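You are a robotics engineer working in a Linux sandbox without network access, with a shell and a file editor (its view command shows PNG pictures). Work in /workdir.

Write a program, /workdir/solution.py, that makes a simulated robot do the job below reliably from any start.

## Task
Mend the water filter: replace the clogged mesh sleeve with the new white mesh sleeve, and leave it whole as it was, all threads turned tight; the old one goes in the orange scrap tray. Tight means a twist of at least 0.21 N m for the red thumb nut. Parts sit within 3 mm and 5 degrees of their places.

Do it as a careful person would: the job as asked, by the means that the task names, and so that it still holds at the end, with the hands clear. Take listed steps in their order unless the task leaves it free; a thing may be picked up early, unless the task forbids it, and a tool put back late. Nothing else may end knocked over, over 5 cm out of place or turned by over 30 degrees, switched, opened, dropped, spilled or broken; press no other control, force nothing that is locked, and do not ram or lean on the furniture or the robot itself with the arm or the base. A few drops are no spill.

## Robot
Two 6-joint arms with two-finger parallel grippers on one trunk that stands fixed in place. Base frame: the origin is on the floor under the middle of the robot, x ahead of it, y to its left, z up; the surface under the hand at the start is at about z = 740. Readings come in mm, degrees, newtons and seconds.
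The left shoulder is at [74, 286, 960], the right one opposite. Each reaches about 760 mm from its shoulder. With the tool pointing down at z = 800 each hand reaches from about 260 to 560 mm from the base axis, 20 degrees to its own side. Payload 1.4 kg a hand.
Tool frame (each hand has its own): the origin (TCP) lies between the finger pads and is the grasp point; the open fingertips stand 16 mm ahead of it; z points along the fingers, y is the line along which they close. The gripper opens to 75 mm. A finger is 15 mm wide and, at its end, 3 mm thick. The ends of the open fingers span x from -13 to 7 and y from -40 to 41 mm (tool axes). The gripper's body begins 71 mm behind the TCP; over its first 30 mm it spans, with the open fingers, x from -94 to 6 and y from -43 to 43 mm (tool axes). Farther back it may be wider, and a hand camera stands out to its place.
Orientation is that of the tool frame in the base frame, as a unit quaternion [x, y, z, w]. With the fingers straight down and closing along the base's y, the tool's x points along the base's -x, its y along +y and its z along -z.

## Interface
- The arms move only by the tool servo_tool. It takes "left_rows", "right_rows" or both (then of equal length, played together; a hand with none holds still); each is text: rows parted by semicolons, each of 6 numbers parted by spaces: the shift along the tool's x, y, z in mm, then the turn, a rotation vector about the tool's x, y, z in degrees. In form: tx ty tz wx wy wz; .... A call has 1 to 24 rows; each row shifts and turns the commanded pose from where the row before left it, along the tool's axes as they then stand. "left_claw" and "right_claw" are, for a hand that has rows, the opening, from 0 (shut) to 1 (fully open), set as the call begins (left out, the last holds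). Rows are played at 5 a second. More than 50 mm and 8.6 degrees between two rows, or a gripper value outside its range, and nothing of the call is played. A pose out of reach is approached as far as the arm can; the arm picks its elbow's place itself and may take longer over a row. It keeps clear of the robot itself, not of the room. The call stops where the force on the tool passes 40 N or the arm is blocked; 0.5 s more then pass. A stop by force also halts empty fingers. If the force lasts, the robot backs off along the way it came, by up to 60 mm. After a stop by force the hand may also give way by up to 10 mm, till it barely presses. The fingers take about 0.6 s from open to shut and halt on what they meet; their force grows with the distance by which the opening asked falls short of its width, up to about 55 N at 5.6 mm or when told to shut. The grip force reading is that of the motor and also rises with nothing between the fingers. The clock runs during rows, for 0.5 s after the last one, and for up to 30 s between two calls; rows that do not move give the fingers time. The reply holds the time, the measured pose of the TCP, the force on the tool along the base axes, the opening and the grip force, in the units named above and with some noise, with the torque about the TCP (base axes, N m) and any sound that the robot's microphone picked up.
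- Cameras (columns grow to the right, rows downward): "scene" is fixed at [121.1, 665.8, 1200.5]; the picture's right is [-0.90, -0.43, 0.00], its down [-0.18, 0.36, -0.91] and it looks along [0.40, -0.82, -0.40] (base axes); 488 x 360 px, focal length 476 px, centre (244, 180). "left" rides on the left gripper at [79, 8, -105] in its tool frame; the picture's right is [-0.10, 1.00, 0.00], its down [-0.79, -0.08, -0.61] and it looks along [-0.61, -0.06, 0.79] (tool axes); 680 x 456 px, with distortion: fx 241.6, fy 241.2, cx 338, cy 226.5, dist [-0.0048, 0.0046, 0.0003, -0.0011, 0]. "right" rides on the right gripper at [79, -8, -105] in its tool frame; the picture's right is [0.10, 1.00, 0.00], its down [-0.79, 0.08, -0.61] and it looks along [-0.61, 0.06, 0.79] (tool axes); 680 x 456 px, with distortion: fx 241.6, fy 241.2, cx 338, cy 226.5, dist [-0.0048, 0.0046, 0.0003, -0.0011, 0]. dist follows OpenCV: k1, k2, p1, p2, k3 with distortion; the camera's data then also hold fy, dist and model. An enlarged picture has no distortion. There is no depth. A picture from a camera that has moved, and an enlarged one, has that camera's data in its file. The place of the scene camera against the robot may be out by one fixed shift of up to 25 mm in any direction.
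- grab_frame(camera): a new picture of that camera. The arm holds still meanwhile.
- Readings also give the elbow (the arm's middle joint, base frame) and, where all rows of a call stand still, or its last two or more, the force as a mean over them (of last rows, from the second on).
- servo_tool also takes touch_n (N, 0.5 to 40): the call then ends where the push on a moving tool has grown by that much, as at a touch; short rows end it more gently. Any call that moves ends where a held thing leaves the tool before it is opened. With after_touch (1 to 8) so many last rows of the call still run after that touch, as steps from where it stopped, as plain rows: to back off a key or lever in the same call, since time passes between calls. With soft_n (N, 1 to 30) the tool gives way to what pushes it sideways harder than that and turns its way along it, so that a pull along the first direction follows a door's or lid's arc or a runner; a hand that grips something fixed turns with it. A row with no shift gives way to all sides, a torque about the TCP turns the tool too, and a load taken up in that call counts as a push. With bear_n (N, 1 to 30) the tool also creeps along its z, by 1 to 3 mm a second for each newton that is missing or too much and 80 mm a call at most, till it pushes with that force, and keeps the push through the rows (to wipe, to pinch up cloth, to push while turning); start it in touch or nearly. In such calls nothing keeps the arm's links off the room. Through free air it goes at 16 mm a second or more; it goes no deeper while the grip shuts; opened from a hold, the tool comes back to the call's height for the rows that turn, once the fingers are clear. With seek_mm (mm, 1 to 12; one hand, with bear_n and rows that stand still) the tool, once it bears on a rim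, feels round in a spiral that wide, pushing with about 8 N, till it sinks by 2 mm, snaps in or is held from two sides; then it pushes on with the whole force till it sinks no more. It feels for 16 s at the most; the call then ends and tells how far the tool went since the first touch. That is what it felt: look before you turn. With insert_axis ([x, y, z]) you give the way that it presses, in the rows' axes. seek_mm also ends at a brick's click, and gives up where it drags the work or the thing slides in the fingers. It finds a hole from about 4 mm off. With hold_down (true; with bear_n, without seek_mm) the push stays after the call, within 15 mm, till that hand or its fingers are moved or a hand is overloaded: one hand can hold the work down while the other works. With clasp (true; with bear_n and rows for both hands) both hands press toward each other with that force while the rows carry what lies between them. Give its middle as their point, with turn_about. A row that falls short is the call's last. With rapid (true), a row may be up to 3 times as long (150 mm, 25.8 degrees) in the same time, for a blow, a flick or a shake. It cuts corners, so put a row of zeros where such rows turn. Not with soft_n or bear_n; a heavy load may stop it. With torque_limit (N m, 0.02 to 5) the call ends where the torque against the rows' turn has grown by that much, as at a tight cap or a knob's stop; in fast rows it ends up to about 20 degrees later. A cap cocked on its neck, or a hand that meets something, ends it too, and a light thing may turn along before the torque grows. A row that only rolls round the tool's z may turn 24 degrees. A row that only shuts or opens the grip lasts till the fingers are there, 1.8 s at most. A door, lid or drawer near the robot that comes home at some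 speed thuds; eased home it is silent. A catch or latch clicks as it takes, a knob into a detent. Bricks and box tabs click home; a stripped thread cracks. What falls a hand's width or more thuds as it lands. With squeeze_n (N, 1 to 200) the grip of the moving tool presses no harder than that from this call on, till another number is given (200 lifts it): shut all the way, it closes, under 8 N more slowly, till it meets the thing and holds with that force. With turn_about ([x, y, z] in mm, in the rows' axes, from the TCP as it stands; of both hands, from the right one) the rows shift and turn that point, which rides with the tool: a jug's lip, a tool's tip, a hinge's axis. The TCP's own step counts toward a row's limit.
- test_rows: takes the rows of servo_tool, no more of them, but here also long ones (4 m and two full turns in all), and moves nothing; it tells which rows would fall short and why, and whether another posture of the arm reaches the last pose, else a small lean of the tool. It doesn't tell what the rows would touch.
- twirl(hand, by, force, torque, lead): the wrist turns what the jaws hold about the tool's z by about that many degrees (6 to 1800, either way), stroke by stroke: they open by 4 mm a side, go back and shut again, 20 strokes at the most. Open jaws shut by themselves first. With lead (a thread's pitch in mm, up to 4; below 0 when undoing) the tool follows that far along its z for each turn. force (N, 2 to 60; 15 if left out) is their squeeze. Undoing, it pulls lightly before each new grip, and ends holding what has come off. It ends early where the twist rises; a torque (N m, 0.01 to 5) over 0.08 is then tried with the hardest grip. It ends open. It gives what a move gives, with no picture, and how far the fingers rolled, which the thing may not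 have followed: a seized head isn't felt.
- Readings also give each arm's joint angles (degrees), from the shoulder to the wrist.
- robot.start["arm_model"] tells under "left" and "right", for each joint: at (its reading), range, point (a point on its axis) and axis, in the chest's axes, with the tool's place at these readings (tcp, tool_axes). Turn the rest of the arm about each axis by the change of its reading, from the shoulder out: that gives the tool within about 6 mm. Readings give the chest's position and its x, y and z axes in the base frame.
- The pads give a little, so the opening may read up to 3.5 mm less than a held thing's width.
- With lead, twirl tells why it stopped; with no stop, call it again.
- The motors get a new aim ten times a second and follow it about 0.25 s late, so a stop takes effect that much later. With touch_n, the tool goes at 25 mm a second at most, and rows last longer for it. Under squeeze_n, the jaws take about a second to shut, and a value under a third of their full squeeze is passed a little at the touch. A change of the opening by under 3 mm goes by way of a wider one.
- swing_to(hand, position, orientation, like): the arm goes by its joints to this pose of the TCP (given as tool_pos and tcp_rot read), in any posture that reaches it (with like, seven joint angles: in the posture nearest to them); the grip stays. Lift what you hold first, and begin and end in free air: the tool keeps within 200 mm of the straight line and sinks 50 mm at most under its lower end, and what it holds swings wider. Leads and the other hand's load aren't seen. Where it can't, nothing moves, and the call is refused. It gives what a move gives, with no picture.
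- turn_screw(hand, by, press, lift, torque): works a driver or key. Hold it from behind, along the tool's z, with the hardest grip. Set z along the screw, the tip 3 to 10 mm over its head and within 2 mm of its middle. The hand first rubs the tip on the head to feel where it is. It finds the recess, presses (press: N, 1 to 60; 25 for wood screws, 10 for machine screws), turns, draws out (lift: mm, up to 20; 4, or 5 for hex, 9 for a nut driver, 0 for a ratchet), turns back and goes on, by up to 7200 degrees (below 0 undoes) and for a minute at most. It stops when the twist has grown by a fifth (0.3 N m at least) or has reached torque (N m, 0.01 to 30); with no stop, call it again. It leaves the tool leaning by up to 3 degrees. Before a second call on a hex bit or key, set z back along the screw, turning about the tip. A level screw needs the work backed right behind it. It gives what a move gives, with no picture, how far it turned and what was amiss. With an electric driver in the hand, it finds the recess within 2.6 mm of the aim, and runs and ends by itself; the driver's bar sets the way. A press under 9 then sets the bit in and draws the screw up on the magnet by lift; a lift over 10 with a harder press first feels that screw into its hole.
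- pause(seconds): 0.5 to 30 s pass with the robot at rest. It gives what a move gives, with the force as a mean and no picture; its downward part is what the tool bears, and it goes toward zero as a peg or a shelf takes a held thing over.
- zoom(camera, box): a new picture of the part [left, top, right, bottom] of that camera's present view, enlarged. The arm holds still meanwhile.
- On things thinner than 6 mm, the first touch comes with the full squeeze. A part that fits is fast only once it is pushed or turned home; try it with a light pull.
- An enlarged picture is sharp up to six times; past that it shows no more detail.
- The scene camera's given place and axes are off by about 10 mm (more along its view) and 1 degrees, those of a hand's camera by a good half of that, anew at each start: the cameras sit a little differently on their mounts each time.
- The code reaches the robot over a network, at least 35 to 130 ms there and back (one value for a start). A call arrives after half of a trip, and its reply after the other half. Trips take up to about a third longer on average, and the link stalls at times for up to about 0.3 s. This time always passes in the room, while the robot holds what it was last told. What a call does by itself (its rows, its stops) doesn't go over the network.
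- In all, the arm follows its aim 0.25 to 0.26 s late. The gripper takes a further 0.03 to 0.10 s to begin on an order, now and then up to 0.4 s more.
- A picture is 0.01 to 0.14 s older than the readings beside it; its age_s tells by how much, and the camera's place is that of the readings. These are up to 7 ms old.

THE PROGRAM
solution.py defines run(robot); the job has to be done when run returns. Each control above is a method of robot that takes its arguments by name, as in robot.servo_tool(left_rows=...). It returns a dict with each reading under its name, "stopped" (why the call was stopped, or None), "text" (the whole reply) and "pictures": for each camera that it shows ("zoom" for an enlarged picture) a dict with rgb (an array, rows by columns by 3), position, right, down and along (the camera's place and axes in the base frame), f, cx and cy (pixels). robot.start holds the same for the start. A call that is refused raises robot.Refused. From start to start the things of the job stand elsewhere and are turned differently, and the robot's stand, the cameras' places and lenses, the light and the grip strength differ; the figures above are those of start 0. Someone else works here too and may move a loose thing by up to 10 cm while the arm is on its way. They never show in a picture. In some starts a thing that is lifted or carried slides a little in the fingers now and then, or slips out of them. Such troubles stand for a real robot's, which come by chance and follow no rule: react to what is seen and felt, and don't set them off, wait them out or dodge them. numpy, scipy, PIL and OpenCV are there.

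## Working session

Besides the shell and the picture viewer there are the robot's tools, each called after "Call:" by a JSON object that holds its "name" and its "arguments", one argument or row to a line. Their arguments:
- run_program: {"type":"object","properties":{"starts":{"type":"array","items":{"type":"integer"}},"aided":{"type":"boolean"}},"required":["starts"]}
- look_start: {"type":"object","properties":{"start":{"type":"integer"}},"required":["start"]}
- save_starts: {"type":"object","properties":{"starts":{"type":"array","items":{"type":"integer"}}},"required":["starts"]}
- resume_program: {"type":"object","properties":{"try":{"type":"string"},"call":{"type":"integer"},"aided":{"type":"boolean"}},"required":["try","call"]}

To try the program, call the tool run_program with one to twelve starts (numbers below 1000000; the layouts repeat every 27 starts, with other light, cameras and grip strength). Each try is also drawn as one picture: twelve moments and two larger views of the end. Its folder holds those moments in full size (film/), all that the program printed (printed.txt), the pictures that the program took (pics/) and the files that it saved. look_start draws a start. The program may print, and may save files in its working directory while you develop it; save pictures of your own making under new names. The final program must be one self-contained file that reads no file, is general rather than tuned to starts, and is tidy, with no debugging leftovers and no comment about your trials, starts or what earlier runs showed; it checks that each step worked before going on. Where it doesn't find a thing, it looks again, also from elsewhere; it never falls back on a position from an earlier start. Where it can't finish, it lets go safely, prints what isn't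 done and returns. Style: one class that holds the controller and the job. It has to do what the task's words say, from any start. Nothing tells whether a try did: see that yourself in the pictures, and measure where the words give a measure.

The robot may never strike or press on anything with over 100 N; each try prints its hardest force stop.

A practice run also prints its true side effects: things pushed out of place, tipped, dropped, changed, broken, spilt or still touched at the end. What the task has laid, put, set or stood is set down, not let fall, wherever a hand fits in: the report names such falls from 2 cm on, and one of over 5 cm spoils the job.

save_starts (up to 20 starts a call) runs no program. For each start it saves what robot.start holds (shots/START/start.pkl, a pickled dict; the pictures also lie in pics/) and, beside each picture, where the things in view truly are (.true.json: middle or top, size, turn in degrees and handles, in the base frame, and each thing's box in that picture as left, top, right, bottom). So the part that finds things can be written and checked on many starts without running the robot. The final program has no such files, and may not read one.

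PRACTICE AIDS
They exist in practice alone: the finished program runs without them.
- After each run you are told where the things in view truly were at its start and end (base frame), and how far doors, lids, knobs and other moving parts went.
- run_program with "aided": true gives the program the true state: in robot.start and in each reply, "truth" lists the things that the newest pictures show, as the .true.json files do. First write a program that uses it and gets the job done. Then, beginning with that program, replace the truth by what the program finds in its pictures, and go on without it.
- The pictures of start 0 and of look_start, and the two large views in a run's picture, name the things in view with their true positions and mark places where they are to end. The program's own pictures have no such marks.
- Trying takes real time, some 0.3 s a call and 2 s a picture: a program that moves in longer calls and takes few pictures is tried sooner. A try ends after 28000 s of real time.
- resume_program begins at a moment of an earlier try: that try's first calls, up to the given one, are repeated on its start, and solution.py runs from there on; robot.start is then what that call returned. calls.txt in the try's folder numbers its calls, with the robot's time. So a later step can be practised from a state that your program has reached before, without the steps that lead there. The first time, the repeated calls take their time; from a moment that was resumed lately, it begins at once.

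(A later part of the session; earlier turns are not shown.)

```bash
cd /workdir; ls; ls dev runs; cat dev/lib0.py; cat dev/eng.py
```

```text
dev
pics
runs
shots
solution.py
start0
dev:
__pycache__
ba.py
cal1.pkl
cal1.py
cal2.py
cal3.py
eng.py
fing.py
fit1.py
fric.py
kin.py
lay.py
lib0.py
m.png
m2.png
m_scene0.png
m_scene1.png
mont.py
views1.pkl

runs:
001_start0
004_start1
005_start16
006_start18
007_start14
007_start16
import numpy as np, json, pickle
from scipy.spatial.transform import Rotation as Rot
np.set_printoptions(linewidth=200,suppress=True,precision=2)
D=Rot.from_quat([0,1,0,0])
def down(yaw): return Rot.from_euler('z',yaw,degrees=True)*D
class Dev:
    def __init__(s,robot):
        s.r=robot;s.last=robot.start;s.log=[]
        s.cmd={h:(np.array(robot.start[h+'_tool_pos']),Rot.from_quat(robot.start[h+'_tcp_rot'])) for h in('left','right')}
    def goto(s,h,p,R,claw=None,step=25,still=0,**kw):
        p=np.array(p,float);p0,R0=s.cmd[h]
        w=(R0.inv()*R).as_rotvec(degrees=True)
        n=int(max(np.linalg.norm(p-p0)/step,np.linalg.norm(w)/7))+1
        rows=[];Rc=R0
        for i in range(n):
            t=Rc.inv().apply((p-p0)/n)
            rows.append(' '.join('%.3f'%v for v in [*t,*(w/n)]))
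            Rc=Rc*Rot.from_rotvec(w/n,degrees=True)
        rows+=['0 0 0 0 0 0']*still
        while rows:
            k=dict(kw);k[h+'_rows']=';'.join(rows[:24]);rows=rows[24:]
            if claw is not None: k[h+'_claw']=claw
            s.last=l=s.r.servo_tool(**k)
        s.cmd[h]=(p,R)
        s.log.append(dict(kind='move',h=h,p=p,R=R.as_matrix(),reply={k:v for k,v in l.items() if k!='pictures'}))
        print('goto',h,p,'err',l[h+'_tool_pos']-p,(Rot.from_quat(l[h+'_tcp_rot'])*R.inv()).as_rotvec(degrees=True),l[h+'_joint angles'],l[h+'_force'],l['stopped'])
        return l
    def pic(s,cam,box=None,tag=''):
        r=s.r.grab_frame(camera=cam) if box is None else s.r.zoom(camera=cam,box=[int(b) for b in box])
        p=list(r['pictures'].values())[0]
        s.log.append(dict(kind='pic',cam=cam,tag=tag,pic=p,truth=r.get('truth'),reply={k:v for k,v in s.last.items() if k!='pictures'}))
        return p
    def save(s): pickle.dump(dict(start=s.r.start,log=s.log),open('log.pkl','wb'))
def proj(p,P):
    P=np.asarray(P,float)-p['position'];z=P@p['along']
    return np.stack([p['f']*(P@p['right'])/z+p['cx'],p['f']*(P@p['down'])/z+p['cy']],-1)
import numpy as np, cv2
from scipy.spatial.transform import Rotation as Rot

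def pose(R=None,p=(0,0,0)):
    T=np.eye(4)
    if R is not None: T[:3,:3]=R
    T[:3,3]=p
    return T
def inv(T): return pose(T[:3,:3].T,-T[:3,:3].T@T[:3,3])
def apply(T,P): return np.asarray(P,float)@T[:3,:3].T+T[:3,3]
def step(x): return pose(Rot.from_rotvec(x[3:]).as_matrix(),x[:3])
def unstep(T): return np.r_[T[:3,3],Rot.from_matrix(T[:3,:3]).as_rotvec()]
def campose(p):
    return pose(Rot.from_matrix(np.stack([p['right'],p['down'],p['along']],1)).as_matrix(),p['position'])

COL={'table':(0,0,0),'steel':(0,0,0),'black':(-1.0,0,0),'red':(-0.3,1.4,0.7),'brass':(-0.3,0.25,1.0),'blue':(-0.5,-0.6,-1.2),'white':(0.6,0,0),'mesh':(-0.3,0,0),'old':(-0.7,0.2,0.4),'stud':(0.2,0,0)}
def channels(rgb): return cv2.GaussianBlur(rgb.astype('f'),(0,0),0.7)
def cyl(mat,r,z0,z1,x=0,y=0,bore=0,edges='tbs'): return dict(kind='cyl',mat=mat,r=r,z0=z0,z1=z1,c=np.array([x,y],float),bore=bore,edges=edges)
def box(mat,lo,hi,edges=True): return dict(kind='box',mat=mat,lo=np.array(lo,float),hi=np.array(hi,float),edges=edges)
def hit(s,o,d):
    """distance along rays d from o to the solid"""
    with np.errstate(all='ignore'):
        if s['kind']=='box':
            a,b=(s['lo']-o)/d,(s['hi']-o)/d
            t0,t1=np.minimum(a,b).max(1),np.maximum(a,b).min(1)
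            return np.where((t0<t1)&(t0>0),t0,np.inf)
        a,b=(s['z0']-o[2])/d[:,2],(s['z1']-o[2])/d[:,2]
        t0,t1=np.minimum(a,b),np.maximum(a,b)
        q=o[:2]-s['c'];A=(d[:,:2]**2).sum(1);B=d[:,:2]@q
        def roots(r):
            D=np.sqrt(B*B-A*(q@q-r*r));return (-B-D)/A,(-B+D)/A
        a,b=roots(s['r']);t0,t1=np.maximum(t0,a),np.minimum(t1,b)
        if s['bore']:
            a,b=roots(s['bore']);t0=np.where((t0>a)&(t0<b),b,t0)
        return np.where((t0<t1)&(t0>0),t0,np.inf)
def outline(s,o,sp=2.0,ref=None):
    """points, tangents"""
    ref=ref or s
    P,Tn=[],[]
    def line(a,b,L):
        n=max(2,int(L/sp));t=(np.arange(n)+.5)/n
        P.append(a+(b-a)*t[:,None]);Tn.append(np.tile((b-a)/np.linalg.norm(b-a),(n,1)))
    if not s['edges']: return np.zeros((0,3)),np.zeros((0,3))
    if s['kind']=='box':
        for ax in range(3):
            for i in (0,1):
                for j in (0,1):
                    a=s['lo'].copy();u,v=(ax+1)%3,(ax+2)%3
                    if i:a[u]=s['hi'][u]
                    if j:a[v]=s['hi'][v]
                    b=a.copy();b[ax]=s['hi'][ax]
                    line(a,b,ref['hi'][ax]-ref['lo'][ax])
    else:
        def circle(r,z,r0):
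            n=max(16,int(6.28*r0/sp));a=np.arange(n)*2*np.pi/n
            P.append(np.c_[s['c']+r*np.c_[np.cos(a),np.sin(a)],np.full(n,z)]);Tn.append(np.c_[-np.sin(a),np.cos(a),0*a])
        if 't' in s['edges']: circle(s['r'],s['z1'],ref['r'])
        if 'b' in s['edges']: circle(s['r'],s['z0'],ref['r'])
        if 'i' in s['edges']: circle(s['bore'],s['z1'],ref['bore'])
        if 'j' in s['edges']: circle(s['bore'],s['z0'],ref['bore'])
        if 's' in s['edges']:
            q=o[:2]-s['c'];a0=np.arctan2(q[1],q[0]);da=np.arccos(min(1,s['r']/np.linalg.norm(q)))
            for a in(a0-da,a0+da):
                xy=s['c']+s['r']*np.array([np.cos(a),np.sin(a)])
                line(np.r_[xy,s['z0']],np.r_[xy,s['z1']],ref['z1']-ref['z0'])
    return np.vstack(P),np.vstack(Tn)
def project(v,Q): return Q[...,:2]/Q[...,2:]*v['f']+[v['cx'],v['cy']]
def rays(v,u): return np.c_[(u-[v['cx'],v['cy']])/v['f'],np.ones(len(u))]
def cast(v,parts,u):
    """parts: list of (solids,T cam<-obj); depth, solid"""
    d=rays(v,u);H=[]
    for solids,T in parts:
        o=inv(T)[:3,3];dd=d@T[:3,:3]
        H+=[hit(s,o,dd) for s in solids]
    H=np.array(H);return H.min(0),np.where(np.isfinite(H.min(0)),H.argmin(0),-1)
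def samples(v,solids,T,others=(),sp=2.0):
    o=inv(T)[:3,3]
    out=[outline(s,o,sp) for s in solids]
    P=np.vstack([a for a,b in out]);Tn=np.vstack([b for a,b in out]);sid=np.concatenate([np.full(len(a),i) for i,(a,b) in enumerate(out)])
    Q=apply(T,P);u=project(v,Q);t=project(v,apply(T,P+0.1*Tn))-u
    n=np.c_[-t[:,1],t[:,0]]/np.maximum(np.linalg.norm(t,axis=1),1e-9)[:,None]
    parts=[(solids,T),*others];mats=[s['mat'] for ss,_ in parts for s in ss]+['table']
    h,w=v['rgb'].shape[:2]
    z,_=cast(v,parts,u)
    ok=(z>Q[:,2]-0.3)&(Q[:,2]>20)&(u[:,0]>4)&(u[:,1]>4)&(u[:,0]<w-5)&(u[:,1]<h-5)
    za,a=cast(v,parts,u-2*n);zb,b=cast(v,parts,u+2*n)
    ok&=(a==sid)|(b==sid)
    ok&=(np.minimum(za,zb)>Q[:,2]-8)
    col=np.array([COL[m] for m in mats]);W=col[b]-col[a];nw=np.linalg.norm(W,axis=1)
    W=W/np.maximum(nw,1e-6)[:,None]
    if 'mask' in v:
        ui=np.clip(u.round().astype(int),0,[w-1,h-1]);ok&=v['mask'][ui[:,1],ui[:,0]]==0
    idx=np.nonzero(ok)[0]
    return dict(P=P[idx],u=u[idx],n=n[idx],W=W[idx],signed=nw[idx]>0.1,sid=sid[idx],idx=idx)
def profiles(v,S,offs):
    n=S['n'];t=np.c_[n[:,1],-n[:,0]]
    pts=S['u'][:,None]+n[:,None]*offs[None,:,None]
    return sum(cv2.remap(v['ch'],(pts[...,0]+k*t[:,:1]).astype('f'),(pts[...,1]+k*t[:,1:]).astype('f'),cv2.INTER_LINEAR,borderMode=cv2.BORDER_REPLICATE) for k in(-1.5,0,1.5))/3
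MIX=np.array([[1/3,1/3,1/3],[1,-1,0],[.5,.5,-1]]).T
def response(S,prof):
    c=np.log(prof+25)@MIX
    g=c[:,2:]-c[:,:-2]
    return np.where(S['signed'][:,None],(g*S['W'][:,None]).sum(2),np.abs(g[...,0]))
def search(v,S,rng):
    offs=np.arange(-rng-3,rng+4.)
    prof=profiles(v,S,np.arange(-rng-4,rng+5.));r=response(S,prof)
    peak=(r[:,3:-3]>=r[:,2:-4])&(r[:,3:-3]>=r[:,4:-2])
    sc=np.where(peak,np.sqrt(np.maximum(r[:,3:-3],0))*np.exp(-0.5*(offs[3:-3]/(0.8*rng))**2),0)
    k=sc.argmax(1)+3;i=np.arange(len(k));st=np.where(sc.max(1)>0,r[i,k],0)
    g=prof[:,2:]-prof[:,:-2];lin=(g*g[i,k][:,None]).sum(2)
    k=k+np.array([lin[i,k+j] for j in (-2,-1,0,1,2)]).argmax(0)-2
    a,b,c=lin[i,k-1],lin[i,k],lin[i,k+1]
    return offs[k]+np.clip(0.5*(a-c)/np.minimum(a-2*b+c,-1e-9),-.5,.5),st
def shift_search(v,S,rng):
    offs=np.arange(-1.5*rng-3,1.5*rng+4.).round()
    r=np.clip(response(S,profiles(v,S,np.r_[offs[0]-1,offs,offs[-1]+1])),0,0.15)*np.where(S['signed'],1,0.4)[:,None]
    r=cv2.GaussianBlur(r.astype('f'),(9,1),2)
    g=np.arange(-rng,rng+1,2.);sh=np.stack(np.meshgrid(g,g),-1).reshape(-1,2)
    k=(sh@S['n'].T-offs[0]).round().astype(int)
    return sh[r[np.arange(len(r)),k].sum(1).argmax()]
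def fit(v,solids,T,sig,others=(),ranges=(12,8,5,3,3),shift=0):
    """T cam<-obj; sig prior sigmas in object frame (mm, rad)"""
    if 'ch' not in v: v['ch']=channels(v['rgb'])
    T0=T
    if shift:
        S=samples(v,solids,T,others);sh=shift_search(v,S,shift)
        z=apply(T,S['P'])[:,2].mean();T=pose(p=np.r_[sh*z/v['f'],0])@T
    for rng in ranges:
        S=samples(v,solids,T,others);d,st=search(v,S,rng)
        w0=np.clip(st/0.15,0,1)*(st>0.03)*np.where(S['signed'],1,0.4)
        tgt=S['u']+S['n']*d[:,None]
        for it in range(4):
            Q=apply(T,S['P']);res=((tgt-project(v,Q))*S['n']).sum(1)
            gq=np.c_[S['n'],-(S['n']*Q[:,:2]).sum(1)/Q[:,2]]*v['f']/Q[:,2:]
            go=gq@T[:3,:3];J=np.c_[go,np.cross(S['P'],go)]
            c=max(rng/(2.0+it),0.8);w=w0/(1+(res/c)**2)**2/4
            Pm=np.diag(1/np.array(sig)**2);H=J.T@(J*w[:,None])+Pm
            x=np.linalg.solve(H,J.T@(w*res)-Pm@unstep(inv(T0)@T));T=T@step(x)
    S.update(tgt=tgt,res=res,w0=w0,H=H,good=(np.abs(res)<1.5)&(st>0.04))
    return T,S
def draw(v,S,sc=1):
    im=cv2.resize(v['rgb'],None,fx=sc,fy=sc,interpolation=cv2.INTER_CUBIC).copy()
    for u,g,sg in zip(S['u'],S.get('good',S['signed']),S['signed']):
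        cv2.circle(im,tuple((((u+.5)*sc-.5)*16).astype(int)),16,((0,255,0) if sg else (0,255,255)) if g else (255,0,255),-1,cv2.LINE_AA,4)
    return im
def tile(ims,out,cols=3):
    h=max(i.shape[0] for i in ims);w=max(i.shape[1] for i in ims);rows=(len(ims)+cols-1)//cols
    M=np.zeros((h*rows,w*cols,3),'uint8')
    for k,i in enumerate(ims): M[(k//cols)*h:(k//cols)*h+i.shape[0],(k%cols)*w:(k%cols)*w+i.shape[1]]=i
    cv2.imwrite(out,M[...,::-1])
```

```bash
cd /workdir; cat dev/kin.py; cat dev/fit1.py; cat dev/fing.py; cat solution.py
```

```text
import sys,pickle; sys.path.insert(0,'/workdir/dev')
from eng import *
J6=[0,1,3,4,5,6]
def rotm(a,t):
    K=np.array([[0,-a[2],a[1]],[a[2],0,-a[0]],[-a[1],a[0],0]]);return np.eye(3)+np.sin(t)*K+(1-np.cos(t))*K@K
class Arm:
    def __init__(s,start,h):
        m=start['arm_model'][h];s.at=np.array(m['at'])[J6];c=np.array([0,0,960.])
        s.P=np.array(m['point'])[J6]+c;s.A=np.array(m['axis'])[J6];s.A/=np.linalg.norm(s.A,axis=1)[:,None]
        s.T0=pose(Rot.from_matrix(np.array(m['tool_axes']).T).as_matrix(),m['tcp']+c)
    def fk(s,q,jac=False):
        T=np.eye(4);ax=[];pt=[]
        for p,a,t in zip(s.P,s.A,np.radians(q-s.at)):
            ax.append(T[:3,:3]@a);pt.append(apply(T,p));R=rotm(a,t);T=T@pose(R,p-R@p)
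        T=T@s.T0
        if not jac: return T
        ax=np.array(ax);return T,np.vstack([np.cross(ax,T[:3,3]-pt).T,ax.T])*np.pi/180,np.array(pt),ax
    def ik(s,T,q):
        q=np.array(q,float)
        for i in range(30):
            C,J,_,_=s.fk(q,True);e=np.r_[T[:3,3]-C[:3,3],Rot.from_matrix(T[:3,:3]@C[:3,:3].T).as_rotvec()]
            d=np.linalg.solve(J,e);q+=d/max(1,np.abs(d).max()/15)
            if np.abs(d).max()<1e-4:break
        return q
def toolpose(r,h): return pose(Rot.from_quat(r[h+'_tcp_rot']).as_matrix(),r[h+'_tool_pos'])
DEG=np.array([1,1,1,57.3,57.3,57.3])
import sys,pickle; sys.path.insert(0,'/workdir/dev')
from eng import *
np.set_printoptions(linewidth=200,suppress=True,precision=2)
DIM=dict(px=55,py=95,pz=8,rb=37,zb=45,rp=11,zp=55,bw=14,by=85,zbar=64,rn=14.7,zn0=69,zn=82,rc=29.5,zc=108.5,zc0=55,rh=4.5)
def model(D):
    m=[box('steel',[-D['px'],-D['py'],0],[D['px'],D['py'],D['pz']]),cyl('brass',D['rb'],D['pz'],D['zb']),
       cyl('black',D['rc'],D['zc0'],D['zc']),box('black',[-D['bw'],-D['by'],D['zp']],[D['bw'],D['by'],D['zbar']]),
       box('brass',[-58,-12,14],[58,12,38],edges=False)]
    for y in(-70,70):
        m+=[cyl('brass',D['rp'],D['pz'],D['zp'],y=y,edges='bs'),cyl('red',D['rn'],D['zn0'],D['zn'],y=y,bore=D['rh'],edges='tbsi'),cyl('black',D['rh'],60,D['zn']-1,y=y,edges='')]
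    return m
if __name__=='__main__':
  views=[];ims=[]
  for run in ('007_start16','007_start14'):
    L=pickle.load(open(f'runs/{run}/log.pkl','rb'))
    for e in L['log']:
        if e['kind']=='pic' and e['tag']=='filter':
            v=e['pic'];F=pose(p=[390,10,740]);T=inv(campose(v))@F
            T,S=fit(v,model(DIM),T,[20,20,20,.1,.1,.1],shift=70,ranges=(20,14,10,8,5,4))
            views.append((run,e,T));ims.append(draw(v,S))
            print(run,e['cam'],e['reply'][e['cam']+'_tool_pos'],S['good'].mean().round(2),unstep(inv(campose(v))@F@inv(T))*[1,1,1,57.3,57.3,57.3])
  tile(ims[0:30:3][:9],'dev/m.png')
  pickle.dump(views,open('dev/views1.pkl','wb'))
from kin import *
from scipy.optimize import least_squares
np.set_printoptions(linewidth=200,suppress=True,precision=2)
out=pickle.load(open('dev/cal1.pkl','rb'))
KIN={('007_start16','right'):[4.2,2.2,-2.7,-.35,-.03,-.03],('007_start16','left'):[-2.75,3.5,.5,0,.26,-.06],('007_start14','right'):[-1.1,-1.2,2,.16,-.16,-.03],('007_start14','left'):[-3.5,-2.7,-6.8,-.1,-.59,-.02]}
G=[]
for (run,h),(am,rows) in out.items():
    X0=step(np.mean([unstep(inv(r[1])@r[2]) for r in rows],0));print(h,X0.round(4).tolist())
    L=pickle.load(open(f'runs/{run}/log.pkl','rb'))
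    vs=[(e['pic'],e['reply'][h+'_opening']) for e in L['log'] if e['kind']=='pic' and e['tag']=='fingers' and e['cam']==h and e['reply'][h+'_opening']>20]
    G.append([step(np.array(KIN[run,h])/DEG)@X0,vs,np.array([.4,.4,5,.1,.1,.1])])
    if h=='left': XL=X0
L=pickle.load(open(f'runs/006_start18/log.pkl','rb'))
G.append([XL,[(e['pic'],e['reply']['left_opening']) for e in L['log'] if e['kind']=='pic' and e['cam']=='left' and e['reply']['left_opening']>20],np.array([6,6,6,.6,.6,.6])])
V0=np.array([[6,15,-30],[6.5,5.5,-3],[6.5,2.5,15.5],[6.5,0,15.7],[-3.5,0,15.7],[-35,0,-25.]])
free=[(0,0),(0,1),(1,0),(1,1),(1,2),(2,0),(2,1),(3,1),(4,0),(4,1),(4,2),(5,0),(5,1)]
def verts(p):
    V=V0.copy()
    for (i,j),d in zip(free,p):V[i,j]+=d
    V[3,0]=V[2,0]
    return V
NS=[26,16,4,6,30]
def pts(V,o):
    P=[];T=[];sg=[]
    for s in(1,-1):
        W=V*[1,s,1]+[0,s*o/2,0]
        for k,n in enumerate(NS):
            t=np.linspace(.12,.88,n)[:,None] if k!=2 else np.linspace(.3,.7,n)[:,None];P.append(W[k]+(W[k+1]-W[k])*t);T.append(np.tile((W[k+1]-W[k])*s,(n,1)))
    return np.vstack(P),np.vstack(T)
def geo(v,X,V,o):
    P,T=pts(V,o);u=project(v,apply(inv(X),P));t=project(v,apply(inv(X),P+.01*T))-u
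    n=np.c_[-t[:,1],t[:,0]]/np.linalg.norm(t,axis=1)[:,None]
    return dict(u=u,n=n,W=np.tile([1.,0,0],(len(u),1)),signed=np.ones(len(u),bool))
x=np.zeros(len(free)+6*len(G))
Xs=lambda x,i:step(x[len(free)+6*i:][:6]/DEG)@G[i][0]
for g in G:
    for v,o in g[1]: v['ch']=channels(v['rgb']);v['cx']-=.5;v['cy']-=.5
for rng in (40,30,20,12,8,5,3,3):
    C=[]
    for i,g in enumerate(G):
        for v,o in g[1]:
            S=geo(v,Xs(x,i),verts(x),o);d,st=search(v,S,rng);C.append((i,v,o,S['u']+S['n']*d[:,None],S['n'],(st>.06)*(S['u'][:,1]<445)*(S['u'][:,0]>5)*(S['u'][:,0]<675),S))
    def res(x):
        r=[((t-geo(v,Xs(x,i),verts(x),o)['u'])*n).sum(1)*w for i,v,o,t,n,w,S in C]
        return np.concatenate(r+[x[:len(free)]/5]+[x[len(free)+6*i:][:6]/g[2]*2 for i,g in enumerate(G)])
    sol=least_squares(res,x,loss='soft_l1',f_scale=max(rng/6,.5),max_nfev=15);x=sol.x;print(rng,np.median(np.abs(sol.fun)))
print(verts(x));print(x[len(free):].reshape(-1,6))
ims=[]
for i,v,o,t,n,w,S in C:
    S['good']=np.abs(((t-S['u'])*n).sum(1))<1;ims.append(draw(v,S))
tile(ims[2:11],'dev/m.png')
import sys; sys.path.insert(0,'/workdir/dev')
from lib0 import *
CAM={'left':(np.array([79.3,7.8,-104.3]),np.array([[-0.10,0.995,0],[-0.785,-0.079,-0.615],[-0.612,-0.062,0.788]])),
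     'right':(np.array([79.3,-7.8,-104.8]),np.array([[0.10,0.995,0],[-0.785,0.079,-0.615],[-0.612,0.062,0.788]]))}
def box(d,h,pts,m=15):
    R=Rot.from_quat(d.last[h+'_tcp_rot']);c,A=CAM[h]
    q=(R.inv().apply(np.array(pts)-d.last[h+'_tool_pos'])-c)@A.T
    u=q[:,:2]/q[:,2:]*241.5+[338,226.5]
    lo,hi=u.min(0)-m,u.max(0)+m
    return [max(lo[0],0),max(lo[1],0),min(hi[0],680),min(hi[1],456)]
def run(robot):
    d=Dev(robot)
    F=np.array([390,10,740.])
    pts=[F+[x,y,z] for x in(-55,55) for y in (-95,95) for z in (0,)]+[F+[0,y,82] for y in(-85,85)]+[F+[x,0,110] for x in(-30,30)]
    sc=robot.start['pictures']['scene'];u=proj(sc,pts)
    d.pic('scene',[*(u.min(0)-8),*(u.max(0)+8)])
    for h,s in (('right',-1),('left',1)):
        o='left' if h=='right' else 'right'
        d.goto(o,[280,-s*330,1000],down(0))
        d.goto(h,[330,s*100,960],down(0),1)
        for c in (1,0.45,0):
            d.goto(h,[330,s*100,960],down(0),c,still=4)
            d.pic(h,[230,160,450,307],tag='fingers')
        for (x,y,z,yaw) in ((340,60,940,0),(380,0,920,0),(380,0,880,0),(390,70,880,0),(390,70,850,0),(390,70,850,-30),(390,70,850,30),(390,70,860,60),(390,70,880,-60),(390,0,890,-60),(390,0,890,45),(390,0,890,70),(330,70,850,0),(300,0,850,0),(390,70,880,0)):
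            d.goto(h,[x,10+s*y,z+10],down(yaw*s),1,still=2)
            d.pic(h,box(d,h,pts),tag='filter')
        d.goto(h,[330,s*100,960],down(0),1)
    d.save()
```

View /workdir/start0/pics/000_scene.png

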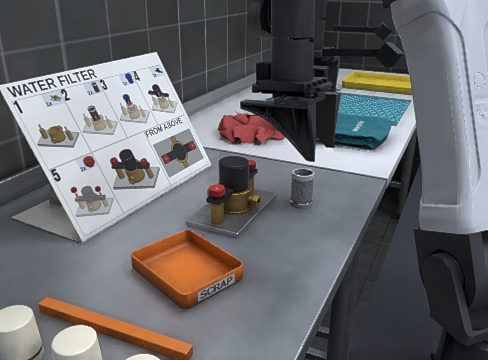

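```bash
cd /workdir; cat dev/cal3.py; cat dev/fric.py; ls runs/007_start14 runs/007_start14/pics | head -60; cat runs/007_start14/calls.txt | head; ls pics shots/14 shots/14/pics; cat shots/14/pics/*scene*.true.json
```

```text
from kin import *
from scipy.optimize import least_squares
np.set_printoptions(linewidth=200,suppress=True,precision=2)
out=pickle.load(open('dev/cal1.pkl','rb'))
F=pose(p=[390,10,740])
ADD={('007_start16','right'):[3.7,2.6,-3,-.36,-.01,.07],('007_start16','left'):[-2.94,3.02,-1.3,0,.24,-.24],('007_start14','right'):[-.7,-.3,3.6,.21,-.15,.23],('007_start14','left'):[-3.3,-3.6,-12.7,-.1,-.6,.95]}
for (run,h),(am,rows) in out.items():
    A=Arm({'arm_model':am},h)
    X0=step(np.mean([unstep(inv(r[1])@r[2]) for r in rows],0));X1=step(np.array(ADD[run,h])/DEG)@X0
    Q=[A.ik(r[1],r[0]) for r in rows]
    DI=[];d=np.zeros(6);qp=Q[0]-[3,6,-6,0,0,3]
    for q in Q: d=np.clip(d+(q-qp)/0.15,-1,1);DI.append(d);qp=q
    def tau(q):
        T,J,pt,ax=A.fk(q,True)
        ms=[(0.8,(pt[1]+pt[2])/2,1),(0.8,(pt[2]+pt[3])/2,2),(0.4,pt[4],3),(0.8,apply(T,[-44,0,-110]),5)]
        return np.array([sum(np.cross(p-pt[i],[0,0,-9.8e-3*m])@ax[i] for m,p,k in ms if k>=i) for i in range(6)])
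    TA=[tau(q) for q in Q];TA=[t-np.mean(TA,0) for t in TA]
    B=[5]*6+[.5]*3+[.3]*3+[6,6,6,.3,.3,1]
    for name,s in (('base',B+[1e-3]*12),('back',B+[1e-3]*6+[.3]*6),('grav+back',B+[.5]*6+[.3]*6)):
        s=np.array(s)
        def errs(x):
            x=x*s;E=[]
            for r,q,t,d in zip(rows,Q,TA,DI):
                Tt=F@step(x[12:18]/DEG)@inv(F)@A.fk(q+x[:6]+x[18:24]*t+x[24:30]*d);X=step(x[6:12]/DEG)@X1
                E.append(unstep(inv(F@inv(r[3])@inv(X))@Tt)*DEG)
            return np.array(E)
        use=np.array([r[5]>0.68 for r in rows])
        sol=least_squares(lambda x:np.r_[(errs(x)[use]/[.3,.3,.3,.1,.1,.1]).ravel(),x],np.zeros(30),loss='soft_l1')
        E=errs(sol.x);x=sol.x*s
        print(run,h,name,'rms',np.sqrt((E[use]**2).mean(0)),'dq',x[:6],'X',x[6:12],'base',x[12:18],'c',x[18:24],'b',x[24:])
from kin import *
np.set_printoptions(linewidth=220,suppress=True,precision=2,formatter={'float':lambda x:'%6.2f'%x})
for run,h in (('006_start18','left'),('007_start14','right'),('007_start16','left')):
    L=pickle.load(open(f'runs/{run}/log.pkl','rb'));A=Arm(L['start'],h);qp=A.at
    print(run,h)
    for e in L['log'][:(75 if run<'007' else 999)]:
        if e['kind']=='move' and e['h']==h:
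            r=e['reply'];q=A.ik(toolpose(r,h),np.array(r[h+'_joint angles'])[J6]);qc=A.ik(pose(e['R'],e['p']),q)
            J=A.fk(q,True)[1]*180/np.pi;tau=J.T@np.r_[np.array(r[h+'_force'])/1000,r[h+'_moment']]
            print(qc-qp,'lag',qc-q,'tau',tau);qp=qc
runs/007_start14:
calls.txt
film
film.png
log.pkl
pics
printed.txt
solution.py

runs/007_start14/pics:
000_left.json
000_left.png
000_right.json
000_right.png
000_scene.json
000_scene.png
001_zoom.json
001_zoom.png
006_zoom.json
006_zoom.png
008_zoom.json
008_zoom.png
010_zoom.json
010_zoom.png
013_zoom.json
013_zoom.png
015_zoom.json
015_zoom.png
017_zoom.json
017_zoom.png
019_zoom.json
019_zoom.png
022_zoom.json
022_zoom.png
024_zoom.json
024_zoom.png
026_zoom.json
026_zoom.png
029_zoom.json
029_zoom.png
032_zoom.json
032_zoom.png
034_zoom.json
034_zoom.png
037_zoom.json
037_zoom.png
039_zoom.json
039_zoom.png
042_zoom.json
042_zoom.png
044_zoom.json
044_zoom.png
046_zoom.json
046_zoom.png
053_zoom.json
053_zoom.png
055_zoom.json
055_zoom.png
058_zoom.json
058_zoom.png
1 0.1 s zoom
2 2.7 s servo_tool
3 4.2 s servo_tool
4 5.7 s servo_tool
5 6.0 s zoom
6 8.0 s servo_tool
7 8.1 s zoom
8 9.9 s servo_tool
9 10.0 s zoom
10 11.6 s servo_tool
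pics:

shots/14:
pics
start.pkl

shots/14/pics:
000_left.json
000_left.png
000_left.true.json
000_right.json
000_right.png
000_right.true.json
000_scene.json
000_scene.png
000_scene.true.json
{"time_s": 0.0, "things": [{"name": "white mesh sleeve", "centre": [304.0, -227.0, 776.0], "size": [46.0, 46.0, 72.0], "yaw": -123.0, "tilt": 0, "foot_top_z": [740.0, 812.0], "box": [286, 153, 297, 177]}, {"name": "filter cover", "centre": [390.0, 10.0, 822.0], "size": [170.0, 59.0, 54.0], "yaw": -90.0, "tilt": 0, "foot_top_z": [795.0, 849.0], "box": [213, 165, 250, 197]}, {"name": "red thumb nut", "centre": [390.0, 80.0, 813.0], "size": [30.0, 30.0, 18.0], "yaw": -90.0, "tilt": 0, "foot_top_z": [804.0, 822.0], "box": [214, 184, 224, 193]}, {"name": "red thumb nut", "centre": [390.0, -60.0, 813.0], "size": [30.0, 30.0, 18.0], "yaw": -90.0, "tilt": 0, "foot_top_z": [804.0, 822.0], "box": [240, 165, 248, 173]}, {"name": "scrap tray", "top": [317.0, 213.0, 744.0], "size": [114.0, 144.0], "yaw": -84.0}, {"name": "filter body", "centre": [390.0, 10.0, 781.0], "size": [190.0, 110.0, 82.0], "yaw": -90.0, "tilt": 0, "foot_top_z": [740.0, 822.0], "box": [202, 167, 261, 216]}, {"name": "orange scrap tray", "centre": [317.0, 213.0, 755.0], "size": [120.0, 150.0, 30.0], "yaw": -84.0, "tilt": 0, "foot_top_z": [740.0, 770.0], "box": [182, 213, 245, 255]}, {"name": "filter leaflet", "centre": [644.0, -39.0, 873.0], "size": [420.0, 193.0, 265.0], "yaw": -96.0, "tilt": 0, "foot_top_z": [740.0, 1005.0], "box": [115, 81, 239, 205]}, {"name": "hold-down bar", "centre": [380.0, 395.0, 748.0], "size": [239.0, 18.0, 16.0], "yaw": 2.0, "tilt": 0, "foot_top_z": [740.0, 756.0], "box": [121, 244, 193, 281]}]}
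```

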